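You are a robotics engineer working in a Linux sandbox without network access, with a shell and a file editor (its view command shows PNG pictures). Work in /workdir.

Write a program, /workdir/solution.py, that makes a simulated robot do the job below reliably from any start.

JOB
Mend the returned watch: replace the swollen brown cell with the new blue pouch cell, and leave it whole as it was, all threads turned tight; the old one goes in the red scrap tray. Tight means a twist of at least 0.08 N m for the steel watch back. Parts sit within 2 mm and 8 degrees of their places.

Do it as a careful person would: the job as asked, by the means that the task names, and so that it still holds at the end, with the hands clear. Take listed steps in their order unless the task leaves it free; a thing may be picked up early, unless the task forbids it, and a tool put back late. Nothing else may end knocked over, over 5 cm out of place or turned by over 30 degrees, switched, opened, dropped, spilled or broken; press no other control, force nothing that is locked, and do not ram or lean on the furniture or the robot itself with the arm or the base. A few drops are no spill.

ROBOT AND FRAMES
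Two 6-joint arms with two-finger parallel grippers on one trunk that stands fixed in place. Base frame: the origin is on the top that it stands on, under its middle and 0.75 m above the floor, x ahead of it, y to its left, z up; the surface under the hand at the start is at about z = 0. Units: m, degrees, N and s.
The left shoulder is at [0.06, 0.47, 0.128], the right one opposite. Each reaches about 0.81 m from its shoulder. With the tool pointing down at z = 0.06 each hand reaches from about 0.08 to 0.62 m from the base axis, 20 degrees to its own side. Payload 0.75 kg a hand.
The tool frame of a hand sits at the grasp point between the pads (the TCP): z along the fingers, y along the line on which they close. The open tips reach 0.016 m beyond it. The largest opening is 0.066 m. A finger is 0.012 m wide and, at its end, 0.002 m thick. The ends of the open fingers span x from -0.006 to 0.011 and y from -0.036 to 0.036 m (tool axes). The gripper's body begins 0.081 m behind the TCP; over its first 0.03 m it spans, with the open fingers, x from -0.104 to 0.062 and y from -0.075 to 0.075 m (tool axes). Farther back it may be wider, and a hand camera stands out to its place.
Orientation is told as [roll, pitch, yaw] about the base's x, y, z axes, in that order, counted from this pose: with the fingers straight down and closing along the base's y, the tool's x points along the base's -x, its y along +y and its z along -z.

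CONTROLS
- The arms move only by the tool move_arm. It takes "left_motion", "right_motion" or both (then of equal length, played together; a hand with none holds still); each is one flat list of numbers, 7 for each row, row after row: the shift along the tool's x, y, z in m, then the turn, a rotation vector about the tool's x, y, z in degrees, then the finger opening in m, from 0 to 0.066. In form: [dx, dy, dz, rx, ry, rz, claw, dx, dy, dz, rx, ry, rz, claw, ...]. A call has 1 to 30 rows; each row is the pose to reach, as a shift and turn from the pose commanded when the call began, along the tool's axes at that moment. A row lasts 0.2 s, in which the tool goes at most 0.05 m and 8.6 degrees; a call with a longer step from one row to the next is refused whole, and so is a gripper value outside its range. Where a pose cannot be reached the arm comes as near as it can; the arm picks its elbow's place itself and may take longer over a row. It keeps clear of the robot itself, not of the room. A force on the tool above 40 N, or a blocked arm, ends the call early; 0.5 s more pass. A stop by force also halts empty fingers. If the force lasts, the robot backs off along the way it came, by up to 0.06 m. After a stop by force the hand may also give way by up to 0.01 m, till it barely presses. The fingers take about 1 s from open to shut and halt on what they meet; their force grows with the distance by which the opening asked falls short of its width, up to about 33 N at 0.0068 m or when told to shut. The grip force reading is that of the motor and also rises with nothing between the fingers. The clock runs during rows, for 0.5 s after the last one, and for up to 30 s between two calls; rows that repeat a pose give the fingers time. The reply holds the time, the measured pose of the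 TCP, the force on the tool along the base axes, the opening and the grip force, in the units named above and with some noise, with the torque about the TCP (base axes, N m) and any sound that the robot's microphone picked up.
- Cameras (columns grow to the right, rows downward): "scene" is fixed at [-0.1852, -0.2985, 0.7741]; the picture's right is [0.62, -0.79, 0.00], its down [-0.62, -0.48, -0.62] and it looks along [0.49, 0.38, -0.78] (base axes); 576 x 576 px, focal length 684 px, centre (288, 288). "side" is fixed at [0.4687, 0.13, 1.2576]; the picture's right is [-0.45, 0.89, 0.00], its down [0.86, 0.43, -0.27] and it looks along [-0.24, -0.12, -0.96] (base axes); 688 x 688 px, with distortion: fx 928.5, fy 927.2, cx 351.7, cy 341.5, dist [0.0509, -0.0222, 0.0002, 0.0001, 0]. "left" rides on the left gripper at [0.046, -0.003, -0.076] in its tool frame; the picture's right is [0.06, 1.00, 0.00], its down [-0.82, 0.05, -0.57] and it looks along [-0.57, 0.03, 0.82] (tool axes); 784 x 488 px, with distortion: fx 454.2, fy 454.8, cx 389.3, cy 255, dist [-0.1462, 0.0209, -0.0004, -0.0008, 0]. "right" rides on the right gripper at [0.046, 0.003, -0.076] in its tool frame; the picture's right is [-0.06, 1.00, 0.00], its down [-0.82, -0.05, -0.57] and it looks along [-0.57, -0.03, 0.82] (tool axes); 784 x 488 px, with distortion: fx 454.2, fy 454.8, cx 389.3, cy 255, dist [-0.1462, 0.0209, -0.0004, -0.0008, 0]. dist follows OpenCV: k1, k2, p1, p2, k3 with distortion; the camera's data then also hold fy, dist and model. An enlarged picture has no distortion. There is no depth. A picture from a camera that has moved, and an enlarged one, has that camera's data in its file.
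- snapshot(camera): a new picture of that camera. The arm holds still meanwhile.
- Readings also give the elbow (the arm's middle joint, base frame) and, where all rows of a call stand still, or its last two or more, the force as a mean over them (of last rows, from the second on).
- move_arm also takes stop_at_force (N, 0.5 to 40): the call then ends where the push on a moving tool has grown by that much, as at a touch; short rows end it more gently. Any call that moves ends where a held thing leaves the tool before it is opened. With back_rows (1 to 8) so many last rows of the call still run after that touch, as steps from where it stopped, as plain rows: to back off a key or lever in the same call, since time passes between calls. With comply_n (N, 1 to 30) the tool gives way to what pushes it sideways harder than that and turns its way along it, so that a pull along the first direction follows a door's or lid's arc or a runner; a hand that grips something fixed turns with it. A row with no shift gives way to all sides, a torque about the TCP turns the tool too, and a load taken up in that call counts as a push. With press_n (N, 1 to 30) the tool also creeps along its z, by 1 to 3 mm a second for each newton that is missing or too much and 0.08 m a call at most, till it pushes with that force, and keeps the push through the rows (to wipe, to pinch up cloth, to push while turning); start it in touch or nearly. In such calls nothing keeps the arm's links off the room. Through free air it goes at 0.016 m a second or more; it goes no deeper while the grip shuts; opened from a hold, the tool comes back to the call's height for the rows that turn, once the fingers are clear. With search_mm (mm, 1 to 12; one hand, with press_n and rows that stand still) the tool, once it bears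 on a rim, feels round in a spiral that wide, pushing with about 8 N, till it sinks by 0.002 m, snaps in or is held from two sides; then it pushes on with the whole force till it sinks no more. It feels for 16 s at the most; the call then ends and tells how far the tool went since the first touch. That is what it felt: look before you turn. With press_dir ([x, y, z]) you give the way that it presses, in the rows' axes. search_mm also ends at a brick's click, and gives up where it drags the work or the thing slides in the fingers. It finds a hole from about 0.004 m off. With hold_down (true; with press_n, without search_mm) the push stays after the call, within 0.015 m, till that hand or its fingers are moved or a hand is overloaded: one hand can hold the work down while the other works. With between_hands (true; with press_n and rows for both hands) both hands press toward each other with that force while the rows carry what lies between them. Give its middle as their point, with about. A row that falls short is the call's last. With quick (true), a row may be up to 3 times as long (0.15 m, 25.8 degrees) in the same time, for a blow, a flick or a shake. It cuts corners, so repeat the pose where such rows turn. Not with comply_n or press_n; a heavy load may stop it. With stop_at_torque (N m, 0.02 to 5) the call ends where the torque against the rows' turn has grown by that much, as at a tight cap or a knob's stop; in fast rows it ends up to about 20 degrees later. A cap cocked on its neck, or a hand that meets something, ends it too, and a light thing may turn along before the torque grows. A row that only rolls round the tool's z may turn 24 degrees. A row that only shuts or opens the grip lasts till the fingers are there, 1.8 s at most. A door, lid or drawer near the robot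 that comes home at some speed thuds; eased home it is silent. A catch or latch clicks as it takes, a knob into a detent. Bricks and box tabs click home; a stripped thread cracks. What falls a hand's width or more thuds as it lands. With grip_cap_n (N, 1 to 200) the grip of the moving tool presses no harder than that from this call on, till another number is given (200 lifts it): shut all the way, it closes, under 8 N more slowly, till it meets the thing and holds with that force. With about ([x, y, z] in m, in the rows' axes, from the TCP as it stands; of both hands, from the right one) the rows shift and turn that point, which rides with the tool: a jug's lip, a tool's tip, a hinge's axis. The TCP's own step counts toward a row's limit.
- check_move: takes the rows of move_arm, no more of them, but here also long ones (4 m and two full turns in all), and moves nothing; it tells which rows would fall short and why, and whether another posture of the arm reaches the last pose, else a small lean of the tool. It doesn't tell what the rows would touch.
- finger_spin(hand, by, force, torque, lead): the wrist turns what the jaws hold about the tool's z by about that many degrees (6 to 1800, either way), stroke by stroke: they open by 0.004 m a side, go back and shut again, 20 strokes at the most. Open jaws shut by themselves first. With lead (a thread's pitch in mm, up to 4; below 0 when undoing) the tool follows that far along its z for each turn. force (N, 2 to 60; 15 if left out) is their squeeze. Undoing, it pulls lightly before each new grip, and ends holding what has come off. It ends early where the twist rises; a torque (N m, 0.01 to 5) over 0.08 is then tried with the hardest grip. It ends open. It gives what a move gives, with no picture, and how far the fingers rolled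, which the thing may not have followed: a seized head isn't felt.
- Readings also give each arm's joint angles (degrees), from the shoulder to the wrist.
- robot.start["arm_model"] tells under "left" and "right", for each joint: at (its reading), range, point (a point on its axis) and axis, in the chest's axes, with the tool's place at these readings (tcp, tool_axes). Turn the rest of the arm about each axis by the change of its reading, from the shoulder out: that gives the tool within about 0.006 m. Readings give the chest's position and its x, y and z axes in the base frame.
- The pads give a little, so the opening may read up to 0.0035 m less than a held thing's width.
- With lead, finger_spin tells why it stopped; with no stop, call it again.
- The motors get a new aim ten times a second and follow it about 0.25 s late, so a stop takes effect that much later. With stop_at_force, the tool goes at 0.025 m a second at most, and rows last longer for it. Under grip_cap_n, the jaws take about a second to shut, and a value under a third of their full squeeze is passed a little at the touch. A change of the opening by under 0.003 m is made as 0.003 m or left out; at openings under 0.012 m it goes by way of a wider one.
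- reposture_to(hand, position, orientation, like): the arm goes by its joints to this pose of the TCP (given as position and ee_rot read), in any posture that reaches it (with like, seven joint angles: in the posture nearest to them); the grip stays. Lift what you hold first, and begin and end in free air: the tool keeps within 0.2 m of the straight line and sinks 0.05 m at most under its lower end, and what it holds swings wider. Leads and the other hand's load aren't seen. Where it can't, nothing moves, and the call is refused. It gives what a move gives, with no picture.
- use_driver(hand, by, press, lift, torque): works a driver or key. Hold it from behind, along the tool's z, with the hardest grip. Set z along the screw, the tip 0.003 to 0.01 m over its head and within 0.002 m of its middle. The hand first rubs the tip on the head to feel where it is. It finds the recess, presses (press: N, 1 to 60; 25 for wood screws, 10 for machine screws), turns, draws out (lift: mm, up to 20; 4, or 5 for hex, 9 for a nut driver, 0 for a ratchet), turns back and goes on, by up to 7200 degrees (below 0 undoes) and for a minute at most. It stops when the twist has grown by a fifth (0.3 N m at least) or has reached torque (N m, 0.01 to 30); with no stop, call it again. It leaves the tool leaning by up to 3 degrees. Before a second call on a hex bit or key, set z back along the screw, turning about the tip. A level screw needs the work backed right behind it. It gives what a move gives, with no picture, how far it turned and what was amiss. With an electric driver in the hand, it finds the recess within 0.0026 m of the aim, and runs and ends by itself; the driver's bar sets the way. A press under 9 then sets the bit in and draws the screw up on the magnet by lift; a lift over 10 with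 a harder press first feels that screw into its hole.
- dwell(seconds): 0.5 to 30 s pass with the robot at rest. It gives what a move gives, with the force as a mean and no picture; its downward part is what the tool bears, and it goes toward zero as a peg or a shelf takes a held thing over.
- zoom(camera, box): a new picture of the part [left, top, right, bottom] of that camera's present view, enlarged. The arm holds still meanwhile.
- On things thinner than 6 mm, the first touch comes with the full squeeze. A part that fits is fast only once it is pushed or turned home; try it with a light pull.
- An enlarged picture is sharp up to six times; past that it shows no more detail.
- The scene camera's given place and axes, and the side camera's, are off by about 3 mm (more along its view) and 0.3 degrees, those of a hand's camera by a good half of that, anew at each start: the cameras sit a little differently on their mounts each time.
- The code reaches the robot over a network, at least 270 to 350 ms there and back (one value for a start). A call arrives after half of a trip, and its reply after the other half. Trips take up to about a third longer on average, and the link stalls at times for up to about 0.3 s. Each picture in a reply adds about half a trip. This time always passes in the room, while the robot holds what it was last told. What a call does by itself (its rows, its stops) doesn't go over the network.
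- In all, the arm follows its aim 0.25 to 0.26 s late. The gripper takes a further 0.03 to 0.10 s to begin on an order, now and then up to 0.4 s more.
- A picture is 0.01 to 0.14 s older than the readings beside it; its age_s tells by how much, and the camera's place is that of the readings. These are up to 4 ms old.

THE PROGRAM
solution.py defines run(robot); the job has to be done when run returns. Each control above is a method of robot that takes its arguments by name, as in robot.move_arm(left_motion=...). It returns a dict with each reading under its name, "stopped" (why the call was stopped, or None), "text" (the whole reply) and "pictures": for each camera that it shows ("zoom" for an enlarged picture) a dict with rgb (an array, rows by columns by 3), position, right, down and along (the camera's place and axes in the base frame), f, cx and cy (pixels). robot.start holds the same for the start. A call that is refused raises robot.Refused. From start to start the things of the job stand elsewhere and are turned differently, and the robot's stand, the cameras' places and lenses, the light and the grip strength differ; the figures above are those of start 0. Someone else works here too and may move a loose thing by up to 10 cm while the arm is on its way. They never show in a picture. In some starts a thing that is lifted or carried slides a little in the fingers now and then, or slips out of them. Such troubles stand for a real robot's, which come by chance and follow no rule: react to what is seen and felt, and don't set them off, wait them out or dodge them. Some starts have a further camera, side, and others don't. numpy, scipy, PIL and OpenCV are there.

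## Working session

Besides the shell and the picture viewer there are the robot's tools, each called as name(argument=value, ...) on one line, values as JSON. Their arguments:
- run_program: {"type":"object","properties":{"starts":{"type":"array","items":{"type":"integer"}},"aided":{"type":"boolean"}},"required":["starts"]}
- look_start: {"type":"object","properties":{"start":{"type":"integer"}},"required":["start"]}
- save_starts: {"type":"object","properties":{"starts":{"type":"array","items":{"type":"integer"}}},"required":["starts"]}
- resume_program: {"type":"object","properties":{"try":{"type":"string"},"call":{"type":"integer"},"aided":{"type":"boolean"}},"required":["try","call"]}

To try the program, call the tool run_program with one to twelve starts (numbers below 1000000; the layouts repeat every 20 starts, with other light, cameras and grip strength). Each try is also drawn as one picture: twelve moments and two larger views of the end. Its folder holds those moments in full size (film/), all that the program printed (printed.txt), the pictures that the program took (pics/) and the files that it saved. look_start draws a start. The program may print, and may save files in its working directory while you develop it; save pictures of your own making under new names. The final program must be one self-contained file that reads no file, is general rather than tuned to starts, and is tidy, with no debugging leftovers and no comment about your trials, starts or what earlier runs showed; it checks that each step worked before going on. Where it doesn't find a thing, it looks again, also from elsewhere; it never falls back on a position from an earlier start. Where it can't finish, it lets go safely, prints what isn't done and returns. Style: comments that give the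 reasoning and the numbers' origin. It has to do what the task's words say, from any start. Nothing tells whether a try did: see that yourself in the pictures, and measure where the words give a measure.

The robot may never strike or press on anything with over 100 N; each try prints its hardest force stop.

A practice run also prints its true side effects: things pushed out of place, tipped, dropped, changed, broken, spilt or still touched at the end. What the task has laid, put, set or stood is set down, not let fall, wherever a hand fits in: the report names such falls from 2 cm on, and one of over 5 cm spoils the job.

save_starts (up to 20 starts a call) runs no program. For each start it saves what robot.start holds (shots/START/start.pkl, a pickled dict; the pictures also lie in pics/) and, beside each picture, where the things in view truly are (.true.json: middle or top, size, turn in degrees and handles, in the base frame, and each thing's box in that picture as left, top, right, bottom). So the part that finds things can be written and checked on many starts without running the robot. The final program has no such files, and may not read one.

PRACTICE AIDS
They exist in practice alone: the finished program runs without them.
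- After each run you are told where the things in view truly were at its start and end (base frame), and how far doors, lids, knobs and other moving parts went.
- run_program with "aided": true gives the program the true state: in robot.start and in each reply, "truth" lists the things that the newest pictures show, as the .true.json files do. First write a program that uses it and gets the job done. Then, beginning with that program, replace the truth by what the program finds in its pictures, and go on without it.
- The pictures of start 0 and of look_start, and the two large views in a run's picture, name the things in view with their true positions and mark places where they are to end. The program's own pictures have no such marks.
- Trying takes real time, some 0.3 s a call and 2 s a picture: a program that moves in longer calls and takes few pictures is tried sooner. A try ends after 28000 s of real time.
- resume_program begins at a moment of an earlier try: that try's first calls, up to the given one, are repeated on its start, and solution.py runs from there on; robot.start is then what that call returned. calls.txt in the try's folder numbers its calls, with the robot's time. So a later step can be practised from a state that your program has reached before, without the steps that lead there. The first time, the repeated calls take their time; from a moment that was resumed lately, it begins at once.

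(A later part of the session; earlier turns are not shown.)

```bash
cd /workdir; cat src/c_shapes.py src/d_arm.py
```

```text
# ---------------------------------------------------------------- the things' shapes
# Each in its own frame: z up from its foot, x along its length.  The sizes were measured
# in close-ups from several sides; an edge's height is where the picture shows it, which on
# a rounded edge is a little short of the top or foot.

def holder_model(shut):
    """The bolted holder with the case in it, its two tabs along x."""
    model = Model()
    for x in 49, -49:
        tab = sides(25.95, 23.86, x)
        model.solid(tab, 0, 3).edge(tab, 2.5, WARM, -1, FAR).edge(tab, 2.2, WARM, -1, NEAR)
    model.block([oval(41.85)], 0.3, 7.15, WARM, -1).solid([oval(33)], 7, 14)
    for x, y in itertools.product((21.5, -21.5), (18.05, -18.05)):  # the pins that hold the case
        model.block([oval(2.84, x=x, y=y)], 14.1, 18.4, LIGHT, 1)
    if shut:  # the back, with its black window
        return model.solid([oval(23)], 19, 32).edge([oval(13.43)], 32.6, LIGHT, -1)
    model.solid([oval(23.5)], 14, 19).edge([oval(20.76)], 19.73, WARM, 1, NEAR)  # orange gasket
    model.solid([oval(19)], 20, 21).edge([oval(17.96)], 21.43, RED, 1)  # the red board
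    for x, y in itertools.product((11.5, -11.5), (9.5, -9.5)):  # the cell's corner guides
        model.solid(sides(5, 5, x, y), 21, 23.3)
    return model


def rest_model():
    """A blue plate with six white ribs."""
    model = Model().block(sides(170, 90), 1.1, 3.5, WARM, -1)
    for x, y in itertools.product((-56, 0, 56), (-22, 22)):
        model.block(sides(36.1, 12.2, x, y), 4.6, 12, WARM, 1)
    return model


def tray_model():
    """The straight stretches of the red tray's rim."""
    return Model().block(sides(139.2, 109.2, corner=16), 18.2, 22.2, SCARLET, 1)


def back_model():
    return Model().solid([oval(23)], 0, 12.5).edge([oval(13.43)], 13.3, LIGHT, -1)


def coil_model():
    """A winding of round copper wire on a black disc."""
    model = Model().block([oval(13.12)], 0.8, 2.2, LIGHT, -1)
    return model.block([oval(12.12)], 2.6, 2.8, WARM, 1)


def clip_model():
    """A white bridge with a peg for the coil."""
    bridge = sides(30.68, 12.12)
    model = Model().solid(bridge, 0, 6.4).edge(bridge, 6.42, LIGHT, 0, FAR)
    return model.edge(bridge, 6.0, LIGHT, 0, NEAR).edge([oval(2.19)], 9.07, LIGHT, 0)


def tumbled_clip_model():
    """The clip from any side: the edges of its faces, each seen when its face is."""
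    half = [(15.34, 0, 6.42), (15.34, 0, 0), (12.3, 0, 0), (12.3, 0, 5.1)]
    profile = np.vstack([half, np.multiply(half[::-1], (-1, 1, 1))])
    model, side = Model(), np.array([0, 6.06, 0])
    for a, b in zip(profile, np.roll(profile, -1, axis=0)):
        face = np.cross(b - a, side) / norm(b - a) / 6.06
        for s, seen_from in itertools.product((1, -1), (face, None)):
            model.line(a + s * side, b + s * side, int(norm(b - a)), face + s * side / 6.06,
                       s * side if seen_from is None else face, WHITE, 0)
        for corner in a, b:
            if corner[2] != 5.1:  # the inner corners lie in shadow
                model.line(corner - side, corner + side, 12, face + (2 * corner - a - b) / norm(b - a), face, WHITE, 0)
    return model


def cell_model(new):
    """A white top with yellow ends, and on it a blue label or a brown stain."""
    model = Model().solid(sides(24, 20), 0, 5)
    if new:
        return model.edge(sides(17.6, 16)[:2] + sides(14.24, 16.7), 5, WARM, -1)
    return model.edge(sides(17.28, 18)[:2], 5, WARM, -1).edge([oval(8.3, 9.4)], 5, WARM, 1)


TIP = np.array([3.0, 0.0, 16.1])  # the middle of the fingers' ends, in the tool's frame


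def fingers_model():
    """The outlines that a hand's camera sees of its own open fingers: from where to where in
    the tool's frame, and which way is outward.  As for all models, z is turned up."""
    model = Model()
    for s in 1, -1:
        for a, b, outward in (((7.3, 32.9, 16.1), (-1.7, 32.9, 16.2), (0, -1, 1)),
                              ((-1.7, 32.9, 16.2), (-12.55, 35.9, -14), (-1, -1, 0)),
                              ((8.17, 35.1, 16), (14.16, 48.14, -14), (1, 0, 1))):
            a, b, outward = apply(DOWN, [a, b, outward]) * (1, s, 1)
            model.line(a, b, 18, outward, 0, LIGHT, -1)
    return model


def finger_solids(opening):
    """What hides the camera's view at this opening: each finger and its slide."""
    finger = [(8.5, 0, 16.3), (-2, 0, 16.3), (8.5, 2.4, 16.3), (20, 27, -40), (-29, 7, -60),
              (-29, 60, -60), (15, 60, -55)]
    slide = [(27, 4, -45), (27, 40, -45), (-20, 40, -60), (-20, 4, -60), (36, 3, -65), (36, 40, -65)]
    return [(np.array(corners) + (0, opening / 2, 0)) * (1, s, 1)
            for corners in (finger, slide) for s in (1, -1)]


# ---------------------------------------------------------------- moving an arm

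JOINTS = [0, 1, 3, 4, 5, 6]  # the third of the seven readings belongs to no joint
OPEN = 66.0
CRUISE = 44.0  # fingertips' height on the way: a load clears the open watch (31) and rides low
FINE = np.array([0.3, 0.3, 0.5, 1.0, 1.0, 0.7])  # within what the seats allow
ROUGH = np.array([0.8, 0.8, 1.0, 1.5, 1.5, 2.0])


class Link:
    """The robot and its newest readings."""

    def __init__(self, robot):
        self.robot, self.readings, self.heard = robot, robot.start, []

    def call(self, control, **arguments):
        try:
            reply = getattr(self.robot, control)(**arguments)
        except self.robot.Refused as why:
            raise Trouble(f'{control} was refused: {why}') from why
        if 'clock' in reply:
            self.readings = reply
        self.heard += [line for line in reply['text'].splitlines() if line.startswith('heard')]
        return reply

    def picture(self, camera, box=None):
        reply = (self.call('snapshot', camera=camera) if box is None
                 else self.call('zoom', camera=camera, box=[int(side) for side in box]))
        return View.of(reply['pictures'][camera if box is None else 'zoom'])


class Chain:
    """An arm's kinematics, from the model that the robot gives."""

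    def __init__(self, model, chest):
        self.zero = np.array(model['at'])[JOINTS]
        self.limits = np.array(model['range'])[JOINTS]
        self.points = 1e3 * (np.array(model['point'])[JOINTS] + chest)
        axes = np.array(model['axis'])[JOINTS]
        self.axes = axes / norm(axes, axis=1, keepdims=True)
        self.tool = pose(1e3 * (np.array(model['tcp']) + chest),
                         Rotation.from_matrix(np.transpose(model['tool_axes'])).as_rotvec(degrees=True))

    def forward(self, q):
        """The tool's pose at the joint angles q, and its Jacobian (per degree)."""
        turns = Rotation.from_rotvec(self.axes * (q - self.zero)[:, None], degrees=True).as_matrix()
        T, points, axes = np.eye(4), [], []
        for R, point, axis in zip(turns, self.points, self.axes):
            points.append(apply(T, point))
            axes.append(T[:3, :3] @ axis)
            T = T @ np.block([[R, (point - R @ point)[:, None]], [np.zeros((1, 3)), 1]])
        T = T @ self.tool
        return T, np.c_[np.radians(np.cross(axes, T[:3, 3] - np.array(points))), axes].T

    def inverse(self, T, q):
        for _ in range(40):
            now, J = self.forward(q)
            miss = gap(now, T)
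            if np.abs(miss).max() < 1e-3:
                break
            step = np.linalg.solve(J.T @ J + 1e-4 * np.eye(6), J.T @ miss)
            q = q + step * min(1, 20 / np.abs(step).max())
        return q


class Arm:
    """Brings the arm's reading to a pose in spite of soft joints and friction.

    A joint follows its command by a lead of `sag + way * band`, way being the sign of its
    motion; inside that band it sticks.  What the load and the day add to the usual figures
    is learnt by a small Kalman filter per joint, from each move in free air."""

    def __init__(self, link, side):
        self.link, self.side = link, side
        start = link.robot.start
        self.chain = Chain(start['arm_model'][side], start['chest position'])
        self.shoulder = self.chain.points[1]
        self.aim, self.claw = self.reading(), OPEN  # the robot counts rows from the last command
        self.learnt = np.zeros((6, 2))
        self.doubt = np.array([np.diag([0.3, band / 5]) ** 2 for band in self.friction(self.aim)[:, 1]])

    def friction(self, T):
        """Sag and band of each joint in degrees, as measured in slow moves to and fro.  At the
        shoulder both grow with the arm's weight, that is with its reach."""
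        reach = norm(T[:2, 3] - self.shoulder[:2])
        usual = np.c_[(0, 0.14 - 0.0031 * reach, -0.42, 0, 0, 0),
                      (0.17, 0.36 + 0.0015 * reach, 0.42, 0.12, 0.12, 0.15)]
        return usual + self.learnt

    def take_command(self):
        """The command isn't told at the start or after a stop, so give one that is known."""
        self.aim = self.slack()
        angles = Rotation.from_matrix((self.aim @ DOWN)[:3, :3]).as_euler('xyz', degrees=True)
        self.link.call('reposture_to', hand=self.side, position=(self.aim[:3, 3] / 1e3).tolist(),
                       orientation=angles.tolist(), like=list(self.value('joint angles')))

    def value(self, name):
        return self.link.readings[f'{self.side}_{name}']

    def reading(self):
        turn = Rotation.from_euler('xyz', self.value('ee_rot'), degrees=True).as_rotvec(degrees=True)
        return pose(1e3 * np.array(self.value('position')), turn) @ DOWN

    def joints(self):
        """The position is read ten times as finely as the angles, so they are taken from it."""
        return self.chain.inverse(self.reading(), np.array(self.value('joint angles'))[JOINTS])

    def send(self, aims, **options):
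        """Command the poses in turn.  Returns why the robot stopped early, if it did."""
        rows = []
        for last, aim in zip([self.aim] + aims, aims):
            step = gap(last, aim)  # a row may go 50 mm and 8.6 degrees
            count = int(max(norm(step[:3]) / 45, norm(step[3:]) / 8.2)) + 1
            rows += [between(last, aim, (k + 1) / count) for k in range(count)]
        for first in range(0, len(rows), 30):
            part = rows[first:first + 30]
            steps = [gap(np.eye(4), inv(self.aim) @ aim) for aim in part]
            motion = [float(v) for s in steps for v in (*s[:3] / 1e3, *s[3:], self.claw / 1e3)]
            stopped = self.link.call('move_arm', **{f'{self.side}_motion': motion}, **options)['stopped']
            self.aim = self.reading() if stopped else pose(part[-1][:3, 3], turn_of(part[-1]))
            if stopped:
                return stopped
        return None

    def play(self, path, free=True):
        """Follow a path of joint angles, one a row.  free: nothing is touched on the way."""
        here = mark = turned = self.joints()
        way, aims = np.zeros(6), []
        for q in path:
            moving = np.abs(q - mark) > 0.03
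            turned = np.where(moving & (np.sign(q - mark) != way), mark, turned)
            way, mark = np.where(moving, np.sign(q - mark), way), np.where(moving, q, mark)
            sag, band = self.friction(self.chain.forward(q)[0]).T
            if len(path) > 1 and not aims:  # take up the slack first, so that all start together
                aims.append(self.chain.forward(here + sag + way * band)[0])
            aims.append(self.chain.forward(q + sag + way * band)[0])
        self.send(aims + aims[-1:] * 2)
        if free:
            self.learn(turned, way)

    def learn(self, before, way):
        q = self.joints()
        leads = self.chain.inverse(self.aim, q) - q
        self.doubt[:, 0, 0] += 0.03 ** 2 + (0.006 * np.abs(q - before).max()) ** 2
        for j, (lead, (sag, band), doubt) in enumerate(zip(leads, self.friction(self.reading()), self.doubt)):
            slid = way[j] * (q[j] - before[j]) > 0.2 + 0.1 * band
            if slid or abs(lead - sag) > band:  # else it stuck inside its band, which tells nothing
                h = np.array([1, way[j] if slid else np.sign(lead - sag)])
                gain = doubt @ h / (h @ doubt @ h + 0.15 ** 2)
                self.learnt[j] += gain * np.clip(lead - h @ (sag, band), -0.6, 0.6)
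                doubt -= np.outer(gain, h @ doubt)

    def clear(self, T):
        """The pose, moved outward if need be.  With the hand high and near the shoulder the
        elbow swings back over the bench's edge, where a wall may stand; this keeps it to
        about 100 mm."""
        out = T[:2, 3] - self.shoulder[:2]
        least = np.interp(apply(T, TIP)[2], (CRUISE + 15, 120), (140, 260))
        return flat(*out * max(least / norm(out) - 1, 0)) @ T

    def glide(self, goal, speed, free=True):
        """A straight line, in legs of 70 mm or degrees after each of which the error is mended."""
        start = self.reading()
        whole = gap(start, goal)
        legs = int(max(norm(whole[:3]), norm(whole[3:])) / 70) + 1
        for leg in range(legs):
            now, end = self.reading(), self.clear(between(start, goal, (leg + 1) / legs))
            step, path = gap(now, end), [self.joints()]
            rows = int(max(norm(step[:3]) / (0.2 * speed), norm(step[3:]) / 6)) + 1
            for row in range(rows):
                path.append(self.chain.inverse(between(now, end, (row + 1) / rows), path[-1]))
            self.play(path[1:], free)

    def nudge(self, goal, within, free):
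        """One small correction.  Shoulder and elbow have the widest bands and so the coarsest
        steps; they are left alone where the other joints come near enough by themselves."""
        q = self.joints()
        now, J = self.chain.forward(q)
        miss, plans = gap(now, goal) / within, []
        for still, cost in ((), 0.7), ((1,), 0.2), ((2,), 0.5), ((1, 2), 0.0):
            A = J * ~np.isin(range(6), still) / within[:, None]
            step = np.linalg.lstsq(A, miss, rcond=None)[0]
            plans.append((cost + norm(miss - A @ step) ** 2, step))
        self.play([q + min(plans, key=lambda plan: plan[0])[1]], free)

    def settle(self, goal, within, tries, free):
        """Tells whether it came near enough: `within`, or after so many tries thrice that."""
        for tried in range(tries + 4):
            miss = gap(self.reading(), goal)
            if (np.abs(miss) <= within * (1 if tried < tries else 3)).all():
                return True
            if norm(miss[:3]) > 3 or norm(miss[3:]) > 4:
                self.glide(goal, np.clip(2 * norm(miss[:3]), 15, 60), free)
            else:
                self.nudge(goal, within, free)
        return False

    def slack(self):
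        """The command under which the arm stays where it is and pushes on nothing."""
        return self.chain.forward(self.joints() + self.friction(self.reading())[:, 0])[0]


class Hand(Arm):
    """An arm with its fingers and camera.  Its pose T is the reading, with the lean and the
    height corrected by the last level thing that the camera saw."""

    def __init__(self, link, side):
        super().__init__(link, side)
        self.lens = View.of(link.robot.start['pictures'][side])
        self.mount = self.told_mount = inv(self.reading()) @ self.lens.pose
        self.knows_fingers = False
        self.lean, self.rise = np.eye(4), 0.0
        self.held = None

    def corrected(self, read):
        T = self.lean @ read
        T[:3, 3] = read[:3, 3] + (0, 0, self.rise)
        return T

    def as_read(self, T):
        read = inv(self.lean) @ T
        read[:3, 3] = T[:3, 3] - (0, 0, self.rise)
        return read

    @property
    def T(self):
        return self.corrected(self.reading())

    @property
    def opening(self):
        return 1e3 * self.value('grip_width')

    def send(self, aims, **options):
        stopped = super().send(aims, **options)
        mishap = stopped and not ('stop_at_torque' in options and 'torque' in stopped)
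        if mishap:
            self.take_command()
        part = self.held
        if part and (self.opening < part.width - 5 or 'left the tool' in (stopped or '')):
            self.held = None
            part.lose()
            raise Trouble(f'the {part.name} has left the fingers')
        if mishap:
            raise Trouble(f'the {self.side} hand was stopped: {stopped}')
        return stopped

    def grip(self, opening, force=None):
        self.send([self.slack()])
        self.claw = opening
        self.send([self.aim], **({'grip_cap_n': force} if force else {}))

    def release(self, opening):
        self.held = None
        self.grip(opening)

    def go(self, goal, within=FINE, tries=8, free=True):
        return self.settle(self.as_read(goal), within, tries, free)

    def move(self, goal, speed=100, free=True):
        self.glide(self.as_read(goal), speed, free)

    def rise_to(self, height):
        lack = height - apply(self.T, TIP)[2]
        if lack > 3:
            self.move(above(self.T, lack), 50)

    def cross(self, goal, height=CRUISE):
        """Bring the fingertips to that height over the goal: up first, then level, then down."""
        def at(T, z):
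            return above(T, z - apply(T, TIP)[2])

        level = max(height, apply(self.T, TIP)[2])
        self.rise_to(height)
        start, end = at(self.T, level), at(goal, level)
        turn = heading(end) - heading(start)
        if abs(turn) > 150:  # the short way round might cross the wrist's stop
            middle = start @ flat(yaw=-turn / 2)
            middle[:3, 3] = (start[:3, 3] + end[:3, 3]) / 2
            self.move(middle)
        if level > height + 10:
            self.move(end, 150)
        self.move(at(goal, height))

    def roll(self, by, step, **options):
        """Turn the wrist alone, anticlockwise from above, `step` degrees a row."""
        rows = int(np.ceil(abs(by) / step))
        return self.send([self.aim @ flat(yaw=-by * min(k + 1, rows) / rows) for k in range(rows + 1)],
                         **options)

    def bearing(self, T):
        return np.degrees(np.arctan2(*(T[:2, 3] - self.shoulder[:2])[::-1]))

    def strain(self, T):
        """How far the wrist is rolled at this pose.  It is endless where the elbow would be
        nearly straight, a joint near its stop, or the hand turned back toward the mast."""
        mirror = -np.sign(self.shoulder[1])  # the left arm counts its turns the other way
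        own, bearing = mirror * heading(T), mirror * self.bearing(T)
        q = self.chain.inverse(T, np.array([bearing, 10, 80, 0, 90, wrapped(bearing - own)]))
        inside = (q > self.chain.limits[:, 0] + 5).all() and (q < self.chain.limits[:, 1] - 5).all()
        met = norm(gap(self.chain.forward(q)[0], T)) < 1
        return abs(q[5]) if -100 <= own <= 150 and inside and met and q[2] > 48 else np.inf

    def picture(self, centre=None, radius=0.0):
        """A picture, enlarged on a level circle round a point, with the fingers masked."""
        box = None
        if centre is not None:
            ring = np.c_[oval(radius)[0], np.zeros(len(oval(radius)[0]))] + centre
            uv, size = self.lens.pixels(apply(inv(self.T @ self.mount), ring)), self.lens.size
            low, high = np.clip(uv.min(0), 0, size), np.clip(uv.max(0), 0, size)
            span = size * np.clip(((high - low) / size).max(), 0.2, 1)
            low = np.clip((low + high - span) / 2, 0, size - span)
            box = (*low, *(low + span))
        view = self.link.picture(self.side, box)
        view.read = view.pose @ inv(self.told_mount)
        view.pose = self.corrected(view.read) @ self.mount
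        view.hidden = view.cover([apply(inv(self.mount), s) for s in finger_solids(self.opening)])
        return view

    def find_fingers(self):
        """The camera sits some mm off its told place: see where the open fingers really are."""
        view = self.picture(apply(self.T, (0, 0, 10)), 52)
        view.hidden[:] = 0
        guesses = [inv(self.told_mount) @ DOWN @ flat(z=lift) for lift in (-3, 0, 3)]
        fit = locate(view, fingers_model(), guesses, 6, [flat()], (3, 3, 3, 0.17, 0.17, 0.17))[0]
        self.knows_fingers = fit.share > 0.7
        if self.knows_fingers:
            self.mount = DOWN @ inv(fit.X)

    def level_by(self, view, X):
        """X, in this view, stands level on the bench: correct the hand's pose by that, and
        return where it stands."""
        self.lean = levelling(view.pose @ X) @ self.lean
        self.rise -= (self.corrected(view.read) @ self.mount @ X)[2, 3]
        view.pose = self.corrected(view.read) @ self.mount
        return view.pose @ X


def heading(T):
    """Where a downward hand faces; its camera is on the other side."""
    return yaw_of(T @ DOWN)


def tips_at(x, y, z, yaw, pitch=0.0):
    """The tool's pose with the fingertips at a point, pitched to point outward."""
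    return flat(x, y, z, yaw) @ pose(turn=(0, -pitch, 0)) @ DOWN @ pose(-TIP)
```

```bash
cd /workdir; sed -n 1,360p src/e_job.py
```

```text
# ---------------------------------------------------------------- the job

class Thing:
    """Something with a pose that is kept relative to what carries it: a site, a hand or,
    with None, the bench."""

    def __init__(self, name, model, period):
        self.name, self.model, self.period = name, model, period  # it looks alike every `period`
        self.on, self.local = None, None

    @property
    def T(self):
        return self.local if self.on is None else self.on.T @ self.local

    def lies(self, on, T):
        self.on, self.local = on, T if on is None else inv(on.T) @ T

    def named_alike(self, T):
        """A new pose of it, with its ends named as near as can be to how they were."""
        return T @ flat(yaw=180 * round(wrapped(yaw_of(self.T) - yaw_of(T)) / 180))

    def turns(self, about=None):
        """The turns to try in a picture: a few about the expected one, or all there are."""
        yaws = range(-about, about + 1, 6) if about else range(-self.period, 0, 6)
        return [flat(yaw=yaw) for yaw in (yaws if self.period else [0])]

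    def solids(self, frame=np.eye(4)):
        return [apply(inv(frame) @ self.T, solid) for solid in self.model.solids]


class Part(Thing):
    """A piece of the watch.
    seat: height of its foot in the watch.  catch: how far above that it meets its guides.
    perch: how far above it the part stays till it is pressed or screwed home.
    tips: height of the fingertips over its foot.  yaws: of the hand against the part.
    spare: by how much the fingers open wider than it.  force: of the grip.
    tumbled: a model for when it does not lie face up."""

    def __init__(self, name, model, period, *, seat, catch, tips, yaws, spare, force, perch=0.0, tumbled=None):
        super().__init__(name, model, period)
        self.seat, self.catch, self.perch, self.tumbled = flat(z=seat), catch, perch, tumbled
        self.tips, self.yaws, self.spare, self.force = tips, yaws, spare, force
        self.corners = np.vstack(model.solids)
        self.middle = flat(z=(self.corners[:, 2].min() + self.corners[:, 2].max()) / 2)
        self.width, self.opening, self.lost = 0.0, OPEN, False  # as of the latest grip

    @property
    def face_up(self):
        return tilt_of(self.T) < 50

    def span(self, grip):
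        """Its width between the fingers of that grip; solids are 0.3 mm too large all round."""
        return np.ptp(self.corners @ grip[:3, 1]) - 0.6

    def lose(self):
        self.lies(None, self.T)
        self.lost = True

    def postures(self):
        """Models, each with the turns to try, for all the ways it may lie after a fall.  A flat
        part comes to lean on a rib by up to 45 degrees, but has no room to turn over."""
        def turns(rolls):
            return [self.middle @ flat(yaw=yaw) @ pose(turn=(0, slope, 0)) @ pose(turn=(roll, 0, 0))
                    @ inv(self.middle) for yaw in range(0, 180, 12 if self.period else 30)
                    for slope in ((0, -22, 22) if self.period else [0]) for roll in rolls]

        if self.tumbled:
            return [(self.model, turns((0, -25, 25))), (self.tumbled, turns(range(60, 301, 30)))]
        return [(self.model, turns((0, -22, 22, -44, 44)))]


RIB = 12.0  # the ribs' top
TRAY_FLOOR = 4.0
THREAD_START = 20.9  # the back's foot there
STROKE = (-30.0, 90.0)  # the hand's headings at the ends of a stroke on the back


class Job:
    def __init__(self, robot):
        self.link = Link(robot)
        self.right, self.left = Hand(self.link, 'right'), Hand(self.link, 'left')
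        self.working = None  # the one hand that is over the bench
        self.watch = Thing('watch', holder_model(shut=True), 180)
        self.rest = Thing('parts rest', rest_model(), 180)
        self.tray = Thing('scrap tray', tray_model(), 180)
        # The cells are taken by their long sides, between the corner guides; the coil across
        # the clip, where the fingers have room; the clip by its ends, hard enough to pull it.
        cell = dict(seat=21.43, catch=2.0, yaws=(180, 0), spare=8, force=8)
        self.old = Part('swollen cell', cell_model(new=False), 180, tips=0.8, **cell)
        self.new = Part('new cell', cell_model(new=True), 180, tips=1.3, **cell)
        self.clip = Part('clip', clip_model(), 180, seat=21.43, catch=5.0, perch=1.35, tips=3.0,
                         yaws=(90, -90), spare=8, force=200, tumbled=tumbled_clip_model())
        self.coil = Part('coil', coil_model(), 0, seat=27.9, catch=2.6, tips=-0.7,
                         yaws=(180, 0), spare=10, force=8)
        self.back = Part('back', back_model(), 0, seat=19.3, catch=5.3, perch=2.4, tips=6.1,
                         yaws=(90, -90), spare=12, force=20)
        self.sites = [self.watch, self.rest, self.tray]
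        self.parts = [self.old, self.new, self.clip, self.coil, self.back]
        self.shut_height, self.strokes = None, 0

    # -------- seeing

    def sight(self, hand, site, view, reach, first=False):
        """Fit the site in this view, and with it level the hand.  Tells whether it is there."""
        fingers = view.hidden
        model = site.model.under([s for p in self.parts if p.on is site for s in p.solids(site.T)])
        view.hidden = fingers | view.cover([s for p in self.parts if p.on is hand for s in p.solids(view.pose)])
        X = inv(view.pose) @ site.T
        fits = []
        if not first:
            fits += locate(view, model, [X], min(reach, 10), [flat()], (3, 3, 3, 0.6, 0.6, 1.5))
        if first or reach > 10 and fits[0].share < 0.8:
            # Before a hand has seen anything it may be 10 mm and 6 degrees off.
            doubt = (10, 10, 10, 4, 4, 5) if first else (5, 5, 4, 1, 1, 4)
            guesses = [X @ flat(z=lift) for lift in (-7, 0, 7)]
            fits += locate(view, model, guesses, reach, site.turns(18), doubt, 8)
        view.hidden = fingers
        fit = max(fits, key=lambda fit: fit.merit)
        if fit.share < 0.65 or fit.count < 25:
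            return False
        site.local = hand.level_by(view, fit.X)
        return True

    def spot(self, view, part, reach, about=6):
        """The part's pose in this view, near where it is thought to be; or None."""
        under = flat(*part.T[:3, 3])
        turns = [turn @ inv(under) @ part.T for turn in part.turns(about)]
        doubt = (3, 3, 3, 4, 4, 6 if part.period else 0.01)
        model = part.model if part.face_up or not part.tumbled else part.tumbled
        fit = locate(view, model, [inv(view.pose) @ under], reach, turns, doubt)[0]
        return view.pose @ fit.X if self.trusts(part, model, fit) else None

    @staticmethod
    def trusts(part, model, fit):
        """Every edge must show, but for the tumbled clip's, where white lies on white."""
        return fit.share > 0.62 and fit.count > 30 and (fit.weakest > 0.25 or model is part.tumbled)

    def arrive(self, hand, site):
        """From travelling height, make sure of a site; someone may have moved it."""
        view = hand.picture()
        if not self.sight(hand, site, view, 70):
            print(f'the {site.name} is not where it was')
            self.find_site(hand, site)
            raise Trouble(f'the {site.name} has been found again')
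        return view

    def look(self, hand, site, part):
        """One close picture of a part and of the site under it."""
        view = hand.picture(part.T[:3, 3], 90 if site is self.tray else 0.6 * site.model.radius if site else 30)
        if site and not self.sight(hand, site, view, 5):
            self.arrive(hand, site)
            view = hand.picture()
        T = self.spot(view, part, 7)
        if T is None and part.on is hand:  # it may have slid far round in the fingers
            T = self.spot(view, part, 15, 18)
        if T is None:
            if part.on is not hand:
                part.lose()
            raise Trouble(f'the {part.name} is not where it should be')
        if part.on is hand:
            part.local = inv(hand.corrected(view.read)) @ T
        else:
            part.lies(site, T)

    def suggestions(self, site):
        """Where the fixed cameras see the site within the arms' reach, the best first."""
        found = []
        for camera in {'scene', 'side'} & set(self.link.robot.start['pictures']):
            view = self.link.picture(camera)
            tiles = [inv(view.pose) @ flat(x, y) for x in (80, 280) for y in (-300, -100, 100, 300)]
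            fit = locate(view, site.model, tiles, 100, site.turns(), (5, 5, 3, 0.5, 0.5, 5))[0]
            found += [(fit.share, view.pose @ fit.X)] * (fit.share > 0.45)
        for _, T in sorted(found, key=lambda hit: -hit[0]):
            yield flat(*T[:2, 3], 0, yaw_of(T))

    def overlook(self, hand, x, y, height):
        """Put the hand where its camera has that point just ahead of the fingertips: before
        it, or beside it where that would be too near the shoulder."""
        yaw = hand.bearing(flat(x, y))
        if norm((x, y) - hand.shoulder[:2]) < 260 + 0.3 * height:
            yaw += 90 * np.sign(hand.shoulder[1])
        for back in 0.3 * height, 0.3 * height + 40, 0.3 * height + 80:
            goal = hand.clear(flat(x, y, 0, yaw) @ tips_at(-back, 0, height, 0))
            if hand.strain(goal) < np.inf:
                hand.cross(goal, height)
                return True
        return False

    def guesses(self, hand, site):
        """Where to try for a site: where it was, where the fixed cameras see it, the same with
        the arm out of their way, and where the hand sees it along the middle of the bench."""
        if site.local is not None:
            yield site.T
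        yield from self.suggestions(site)
        if hand.held:
            hand.cross(tips_at(*self.watch.T[:2, 3], 0, heading(hand.T)))
        else:
            self.park(hand)
        yield from self.suggestions(site)
        for y in np.sign(hand.shoulder[1]) * np.array([250, 120, -10]):
            if self.overlook(hand, 160, y, CRUISE if hand.held else 200):
                view = hand.picture()
                tiles = [inv(view.pose) @ flat(x, y) for x in (70, 250)]
                fit = locate(view, site.model, tiles, 100, site.turns(), (10, 10, 10, 4, 4, 5), 8)[0]
                if fit.share > 0.45:
                    T = view.pose @ fit.X
                    yield flat(*T[:2, 3], 0, yaw_of(T))

    def find_site(self, hand, site):
        for guess in self.guesses(hand, site):
            site.local = guess if site.local is None else site.named_alike(guess)
            if self.overlook(hand, *guess[:2, 3], CRUISE if hand.held else 120):
                if not hand.knows_fingers and hand.opening > OPEN - 1:
                    hand.find_fingers()
                if self.sight(hand, site, hand.picture(), 50, first=True):
                    return
        raise Stuck(f'the {site.name} is not to be seen')

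    def site_under(self, T):
        for site, size in (self.watch, (42, 42)), (self.rest, (85, 45)), (self.tray, (65, 50)):
            if (np.abs(apply(inv(site.T), T[:3, 3])[:2]) < size).all():
                return site
        return None

    def find_part(self, part):
        """Look for a part over where it was last seen, then along the row of sites.  Each
        likely place in the wide picture is checked in an enlarged one."""
        def search(view, model, turns, places, reach, tries):
            view.hidden |= view.cover([s for p in self.parts if p is not part and not p.lost
                                       for s in p.solids(view.pose)])
            guesses = [inv(view.pose) @ flat(*place) for place in places]
            return locate(view, model, guesses, reach, turns, (5, 5, 6, 10, 10, 8), tries)

        last = part.T[:2, 3]
        for x, y in (last + (0, aside) for aside in (0, -70, 70, -140, 140)):
            hand = self.use(self.left if y > 90 else self.right)
            hand.rise_to(CRUISE)
            hand.grip(OPEN)
            if not self.overlook(hand, x, y, 90):
                continue
            view = hand.picture()
            self.sight(hand, min(self.sites, key=lambda site: norm(site.T[:2, 3] - (x, y))), view, 20)
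            tiles = [(x + ahead, y, 6) for ahead in (0, -100, 100)] + [(x, y, 22)]
            fits = [fit for posture in part.postures() for tile in tiles
                    for fit in search(view, *posture, [tile], 55, 4)]
            tried = []
            for fit in sorted(fits, key=lambda fit: -fit.share * min(fit.count, 40)):
                place = (view.pose @ fit.X @ part.middle)[:3, 3] - part.middle[:3, 3]
                if fit.share < 0.5 or len(tried) == 4 or any(norm(place - other) < 10 for other in tried):
                    continue
                tried.append(place)
                near = hand.picture(place, part.model.radius + 15)
                for model, turns in part.postures():
                    fit = search(near, model, turns, [place], 8, 16)[0]
                    T = near.pose @ fit.X
                    if self.trusts(part, model, fit) and fit.share > 0.7 and -4 < (T @ part.middle)[2, 3] < 40:
                        part.lies(self.site_under(T), part.named_alike(T))
                        part.lost = False
                        if part is self.new:
                            self.read_label(hand)
                        return
        raise Stuck(f'the {part.name} is not to be seen')

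    def find_new_cell(self, hand):
        view = hand.picture(self.rest.T[:3, 3], 90)
        self.sight(hand, self.rest, view, 5)
        guesses = [inv(view.pose) @ self.rest.T @ flat(x, 0, RIB) for x in (-56, 0, 56)]
        fit = locate(view, self.new.model, guesses, 35, self.new.turns(), (3, 3, 1, 2, 2, 6), 4)[0]
        if self.trusts(self.new, self.new.model, fit):
            self.new.lies(self.rest, view.pose @ fit.X)
            self.read_label(hand)
        else:
            self.new.local, self.new.lost = self.rest.T, True

    def read_label(self, hand):
        """Name the new cell's ends so that its print will read as the leaflet shows it: of the
        two lines of white print on the blue label, the longer one lies toward -y."""
        view = hand.picture(self.new.T[:3, 3], 20)
        T = self.spot(view, self.new, 5)
        if T is not None:
            ends = np.array([(s * x, y, 5) for s in (1, -1) for x in np.linspace(3.6, 5.2, 9)
                             for y in np.linspace(-3.4, -1.0, 9)])
            whiteness = []
            for turn in 0, 180:
                u, v = view.pixels(apply(inv(view.pose) @ T @ flat(yaw=turn), ends)).round().astype(int).T
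                whiteness.append(view.planes[LIGHT][v, u].mean())
            self.new.lies(self.new.on, T @ flat(yaw=180 * np.argmax(whiteness)))

    # -------- carrying

    def park(self, hand):
        """Out beside its own shoulder, clear of the bench, the cameras and the other hand."""
        hand.cross(tips_at(320, hand.shoulder[1], 0, 0), 200)

    def use(self, hand):
        if self.working not in (None, hand):
            self.park(self.working)
        self.working = hand
        return hand

    def grip_on(self, part, yaw, pitch=0.0):
        """The tool's pose in the part's frame.  A pitched fingertip, 10 mm wide, hangs lower.
        The back is held on the wrist's own axis, so that a roll turns it in its thread."""
        grip = tips_at(0, 0, part.tips + 5 * np.sin(np.radians(pitch)), yaw, pitch)
        return grip @ flat(TIP[0]) if part is self.back else grip

    def choose(self, part, goals):
        """A hand and a grip that reach both the part and one of the goals; pitching the hand
        outward lengthens its reach by 35 mm for each 10 degrees."""
        for pitch, hand in itertools.product((0, 10, 20), (self.right, self.left)):
            grips = [self.grip_on(part, yaw, pitch) for yaw in part.yaws]
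            strains = [hand.strain(part.T @ grip) + min(hand.strain(goal @ grip) for goal in goals)
                       for grip in grips]
            if min(strains) < np.inf:
                return hand, grips[np.argmin(strains)]
        raise Stuck(f'no hand reaches the {part.name} and its place')

    def straddle(self, hand, part, grip, spare=None):
        """Bring the open fingers round the part."""
        def goal(lift=0.0):
            T = part.T
            if tilt_of(T) < 4:  # it lies level; less than that is the fit's own error
                T = flat(*T[:3, 3], yaw_of(T))
            return above(T @ grip, lift)

        part.width = part.span(grip)
        part.opening = part.width + (spare or part.spare)
        hand.cross(goal())
        hand.grip(part.opening)
        if part.on:
            self.arrive(hand, part.on)
        hand.go(goal(14), ROUGH, 2)
        self.look(hand, part.on, part)
        hand.go(goal(6), ROUGH)
        self.look(hand, part.on, part)
        if not hand.go(goal(), tries=5, free=False):
            raise Trouble(f'the fingers do not get round the {part.name}')

    def clasp(self, hand, part):
        hand.grip(0, part.force)
        if abs(hand.opening - part.width + 1) > 3:  # the pads give, so it reads up to 3.5 less
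            hand.grip(part.opening)
            raise Trouble(f'the fingers have missed the {part.name}')
        part.lies(hand, part.T)
        hand.held = part

    def pull(self, hand, lifts):
        """Lift what is held.  The arm is a spring of about 1.1 N/mm, so a part that sits tight
        is pulled the harder the higher the lift.  Tells whether it came."""
        start = hand.T
        for lift in lifts:
            hand.move(above(start, lift), 20, free=False)
            if hand.T[2, 3] > start[2, 3] + 5:
                return True
        hand.go(start, tries=3, free=False)
        return False

    def take(self, part, goals):
        hand, grip = self.choose(part, goals)
        site = part.on
```

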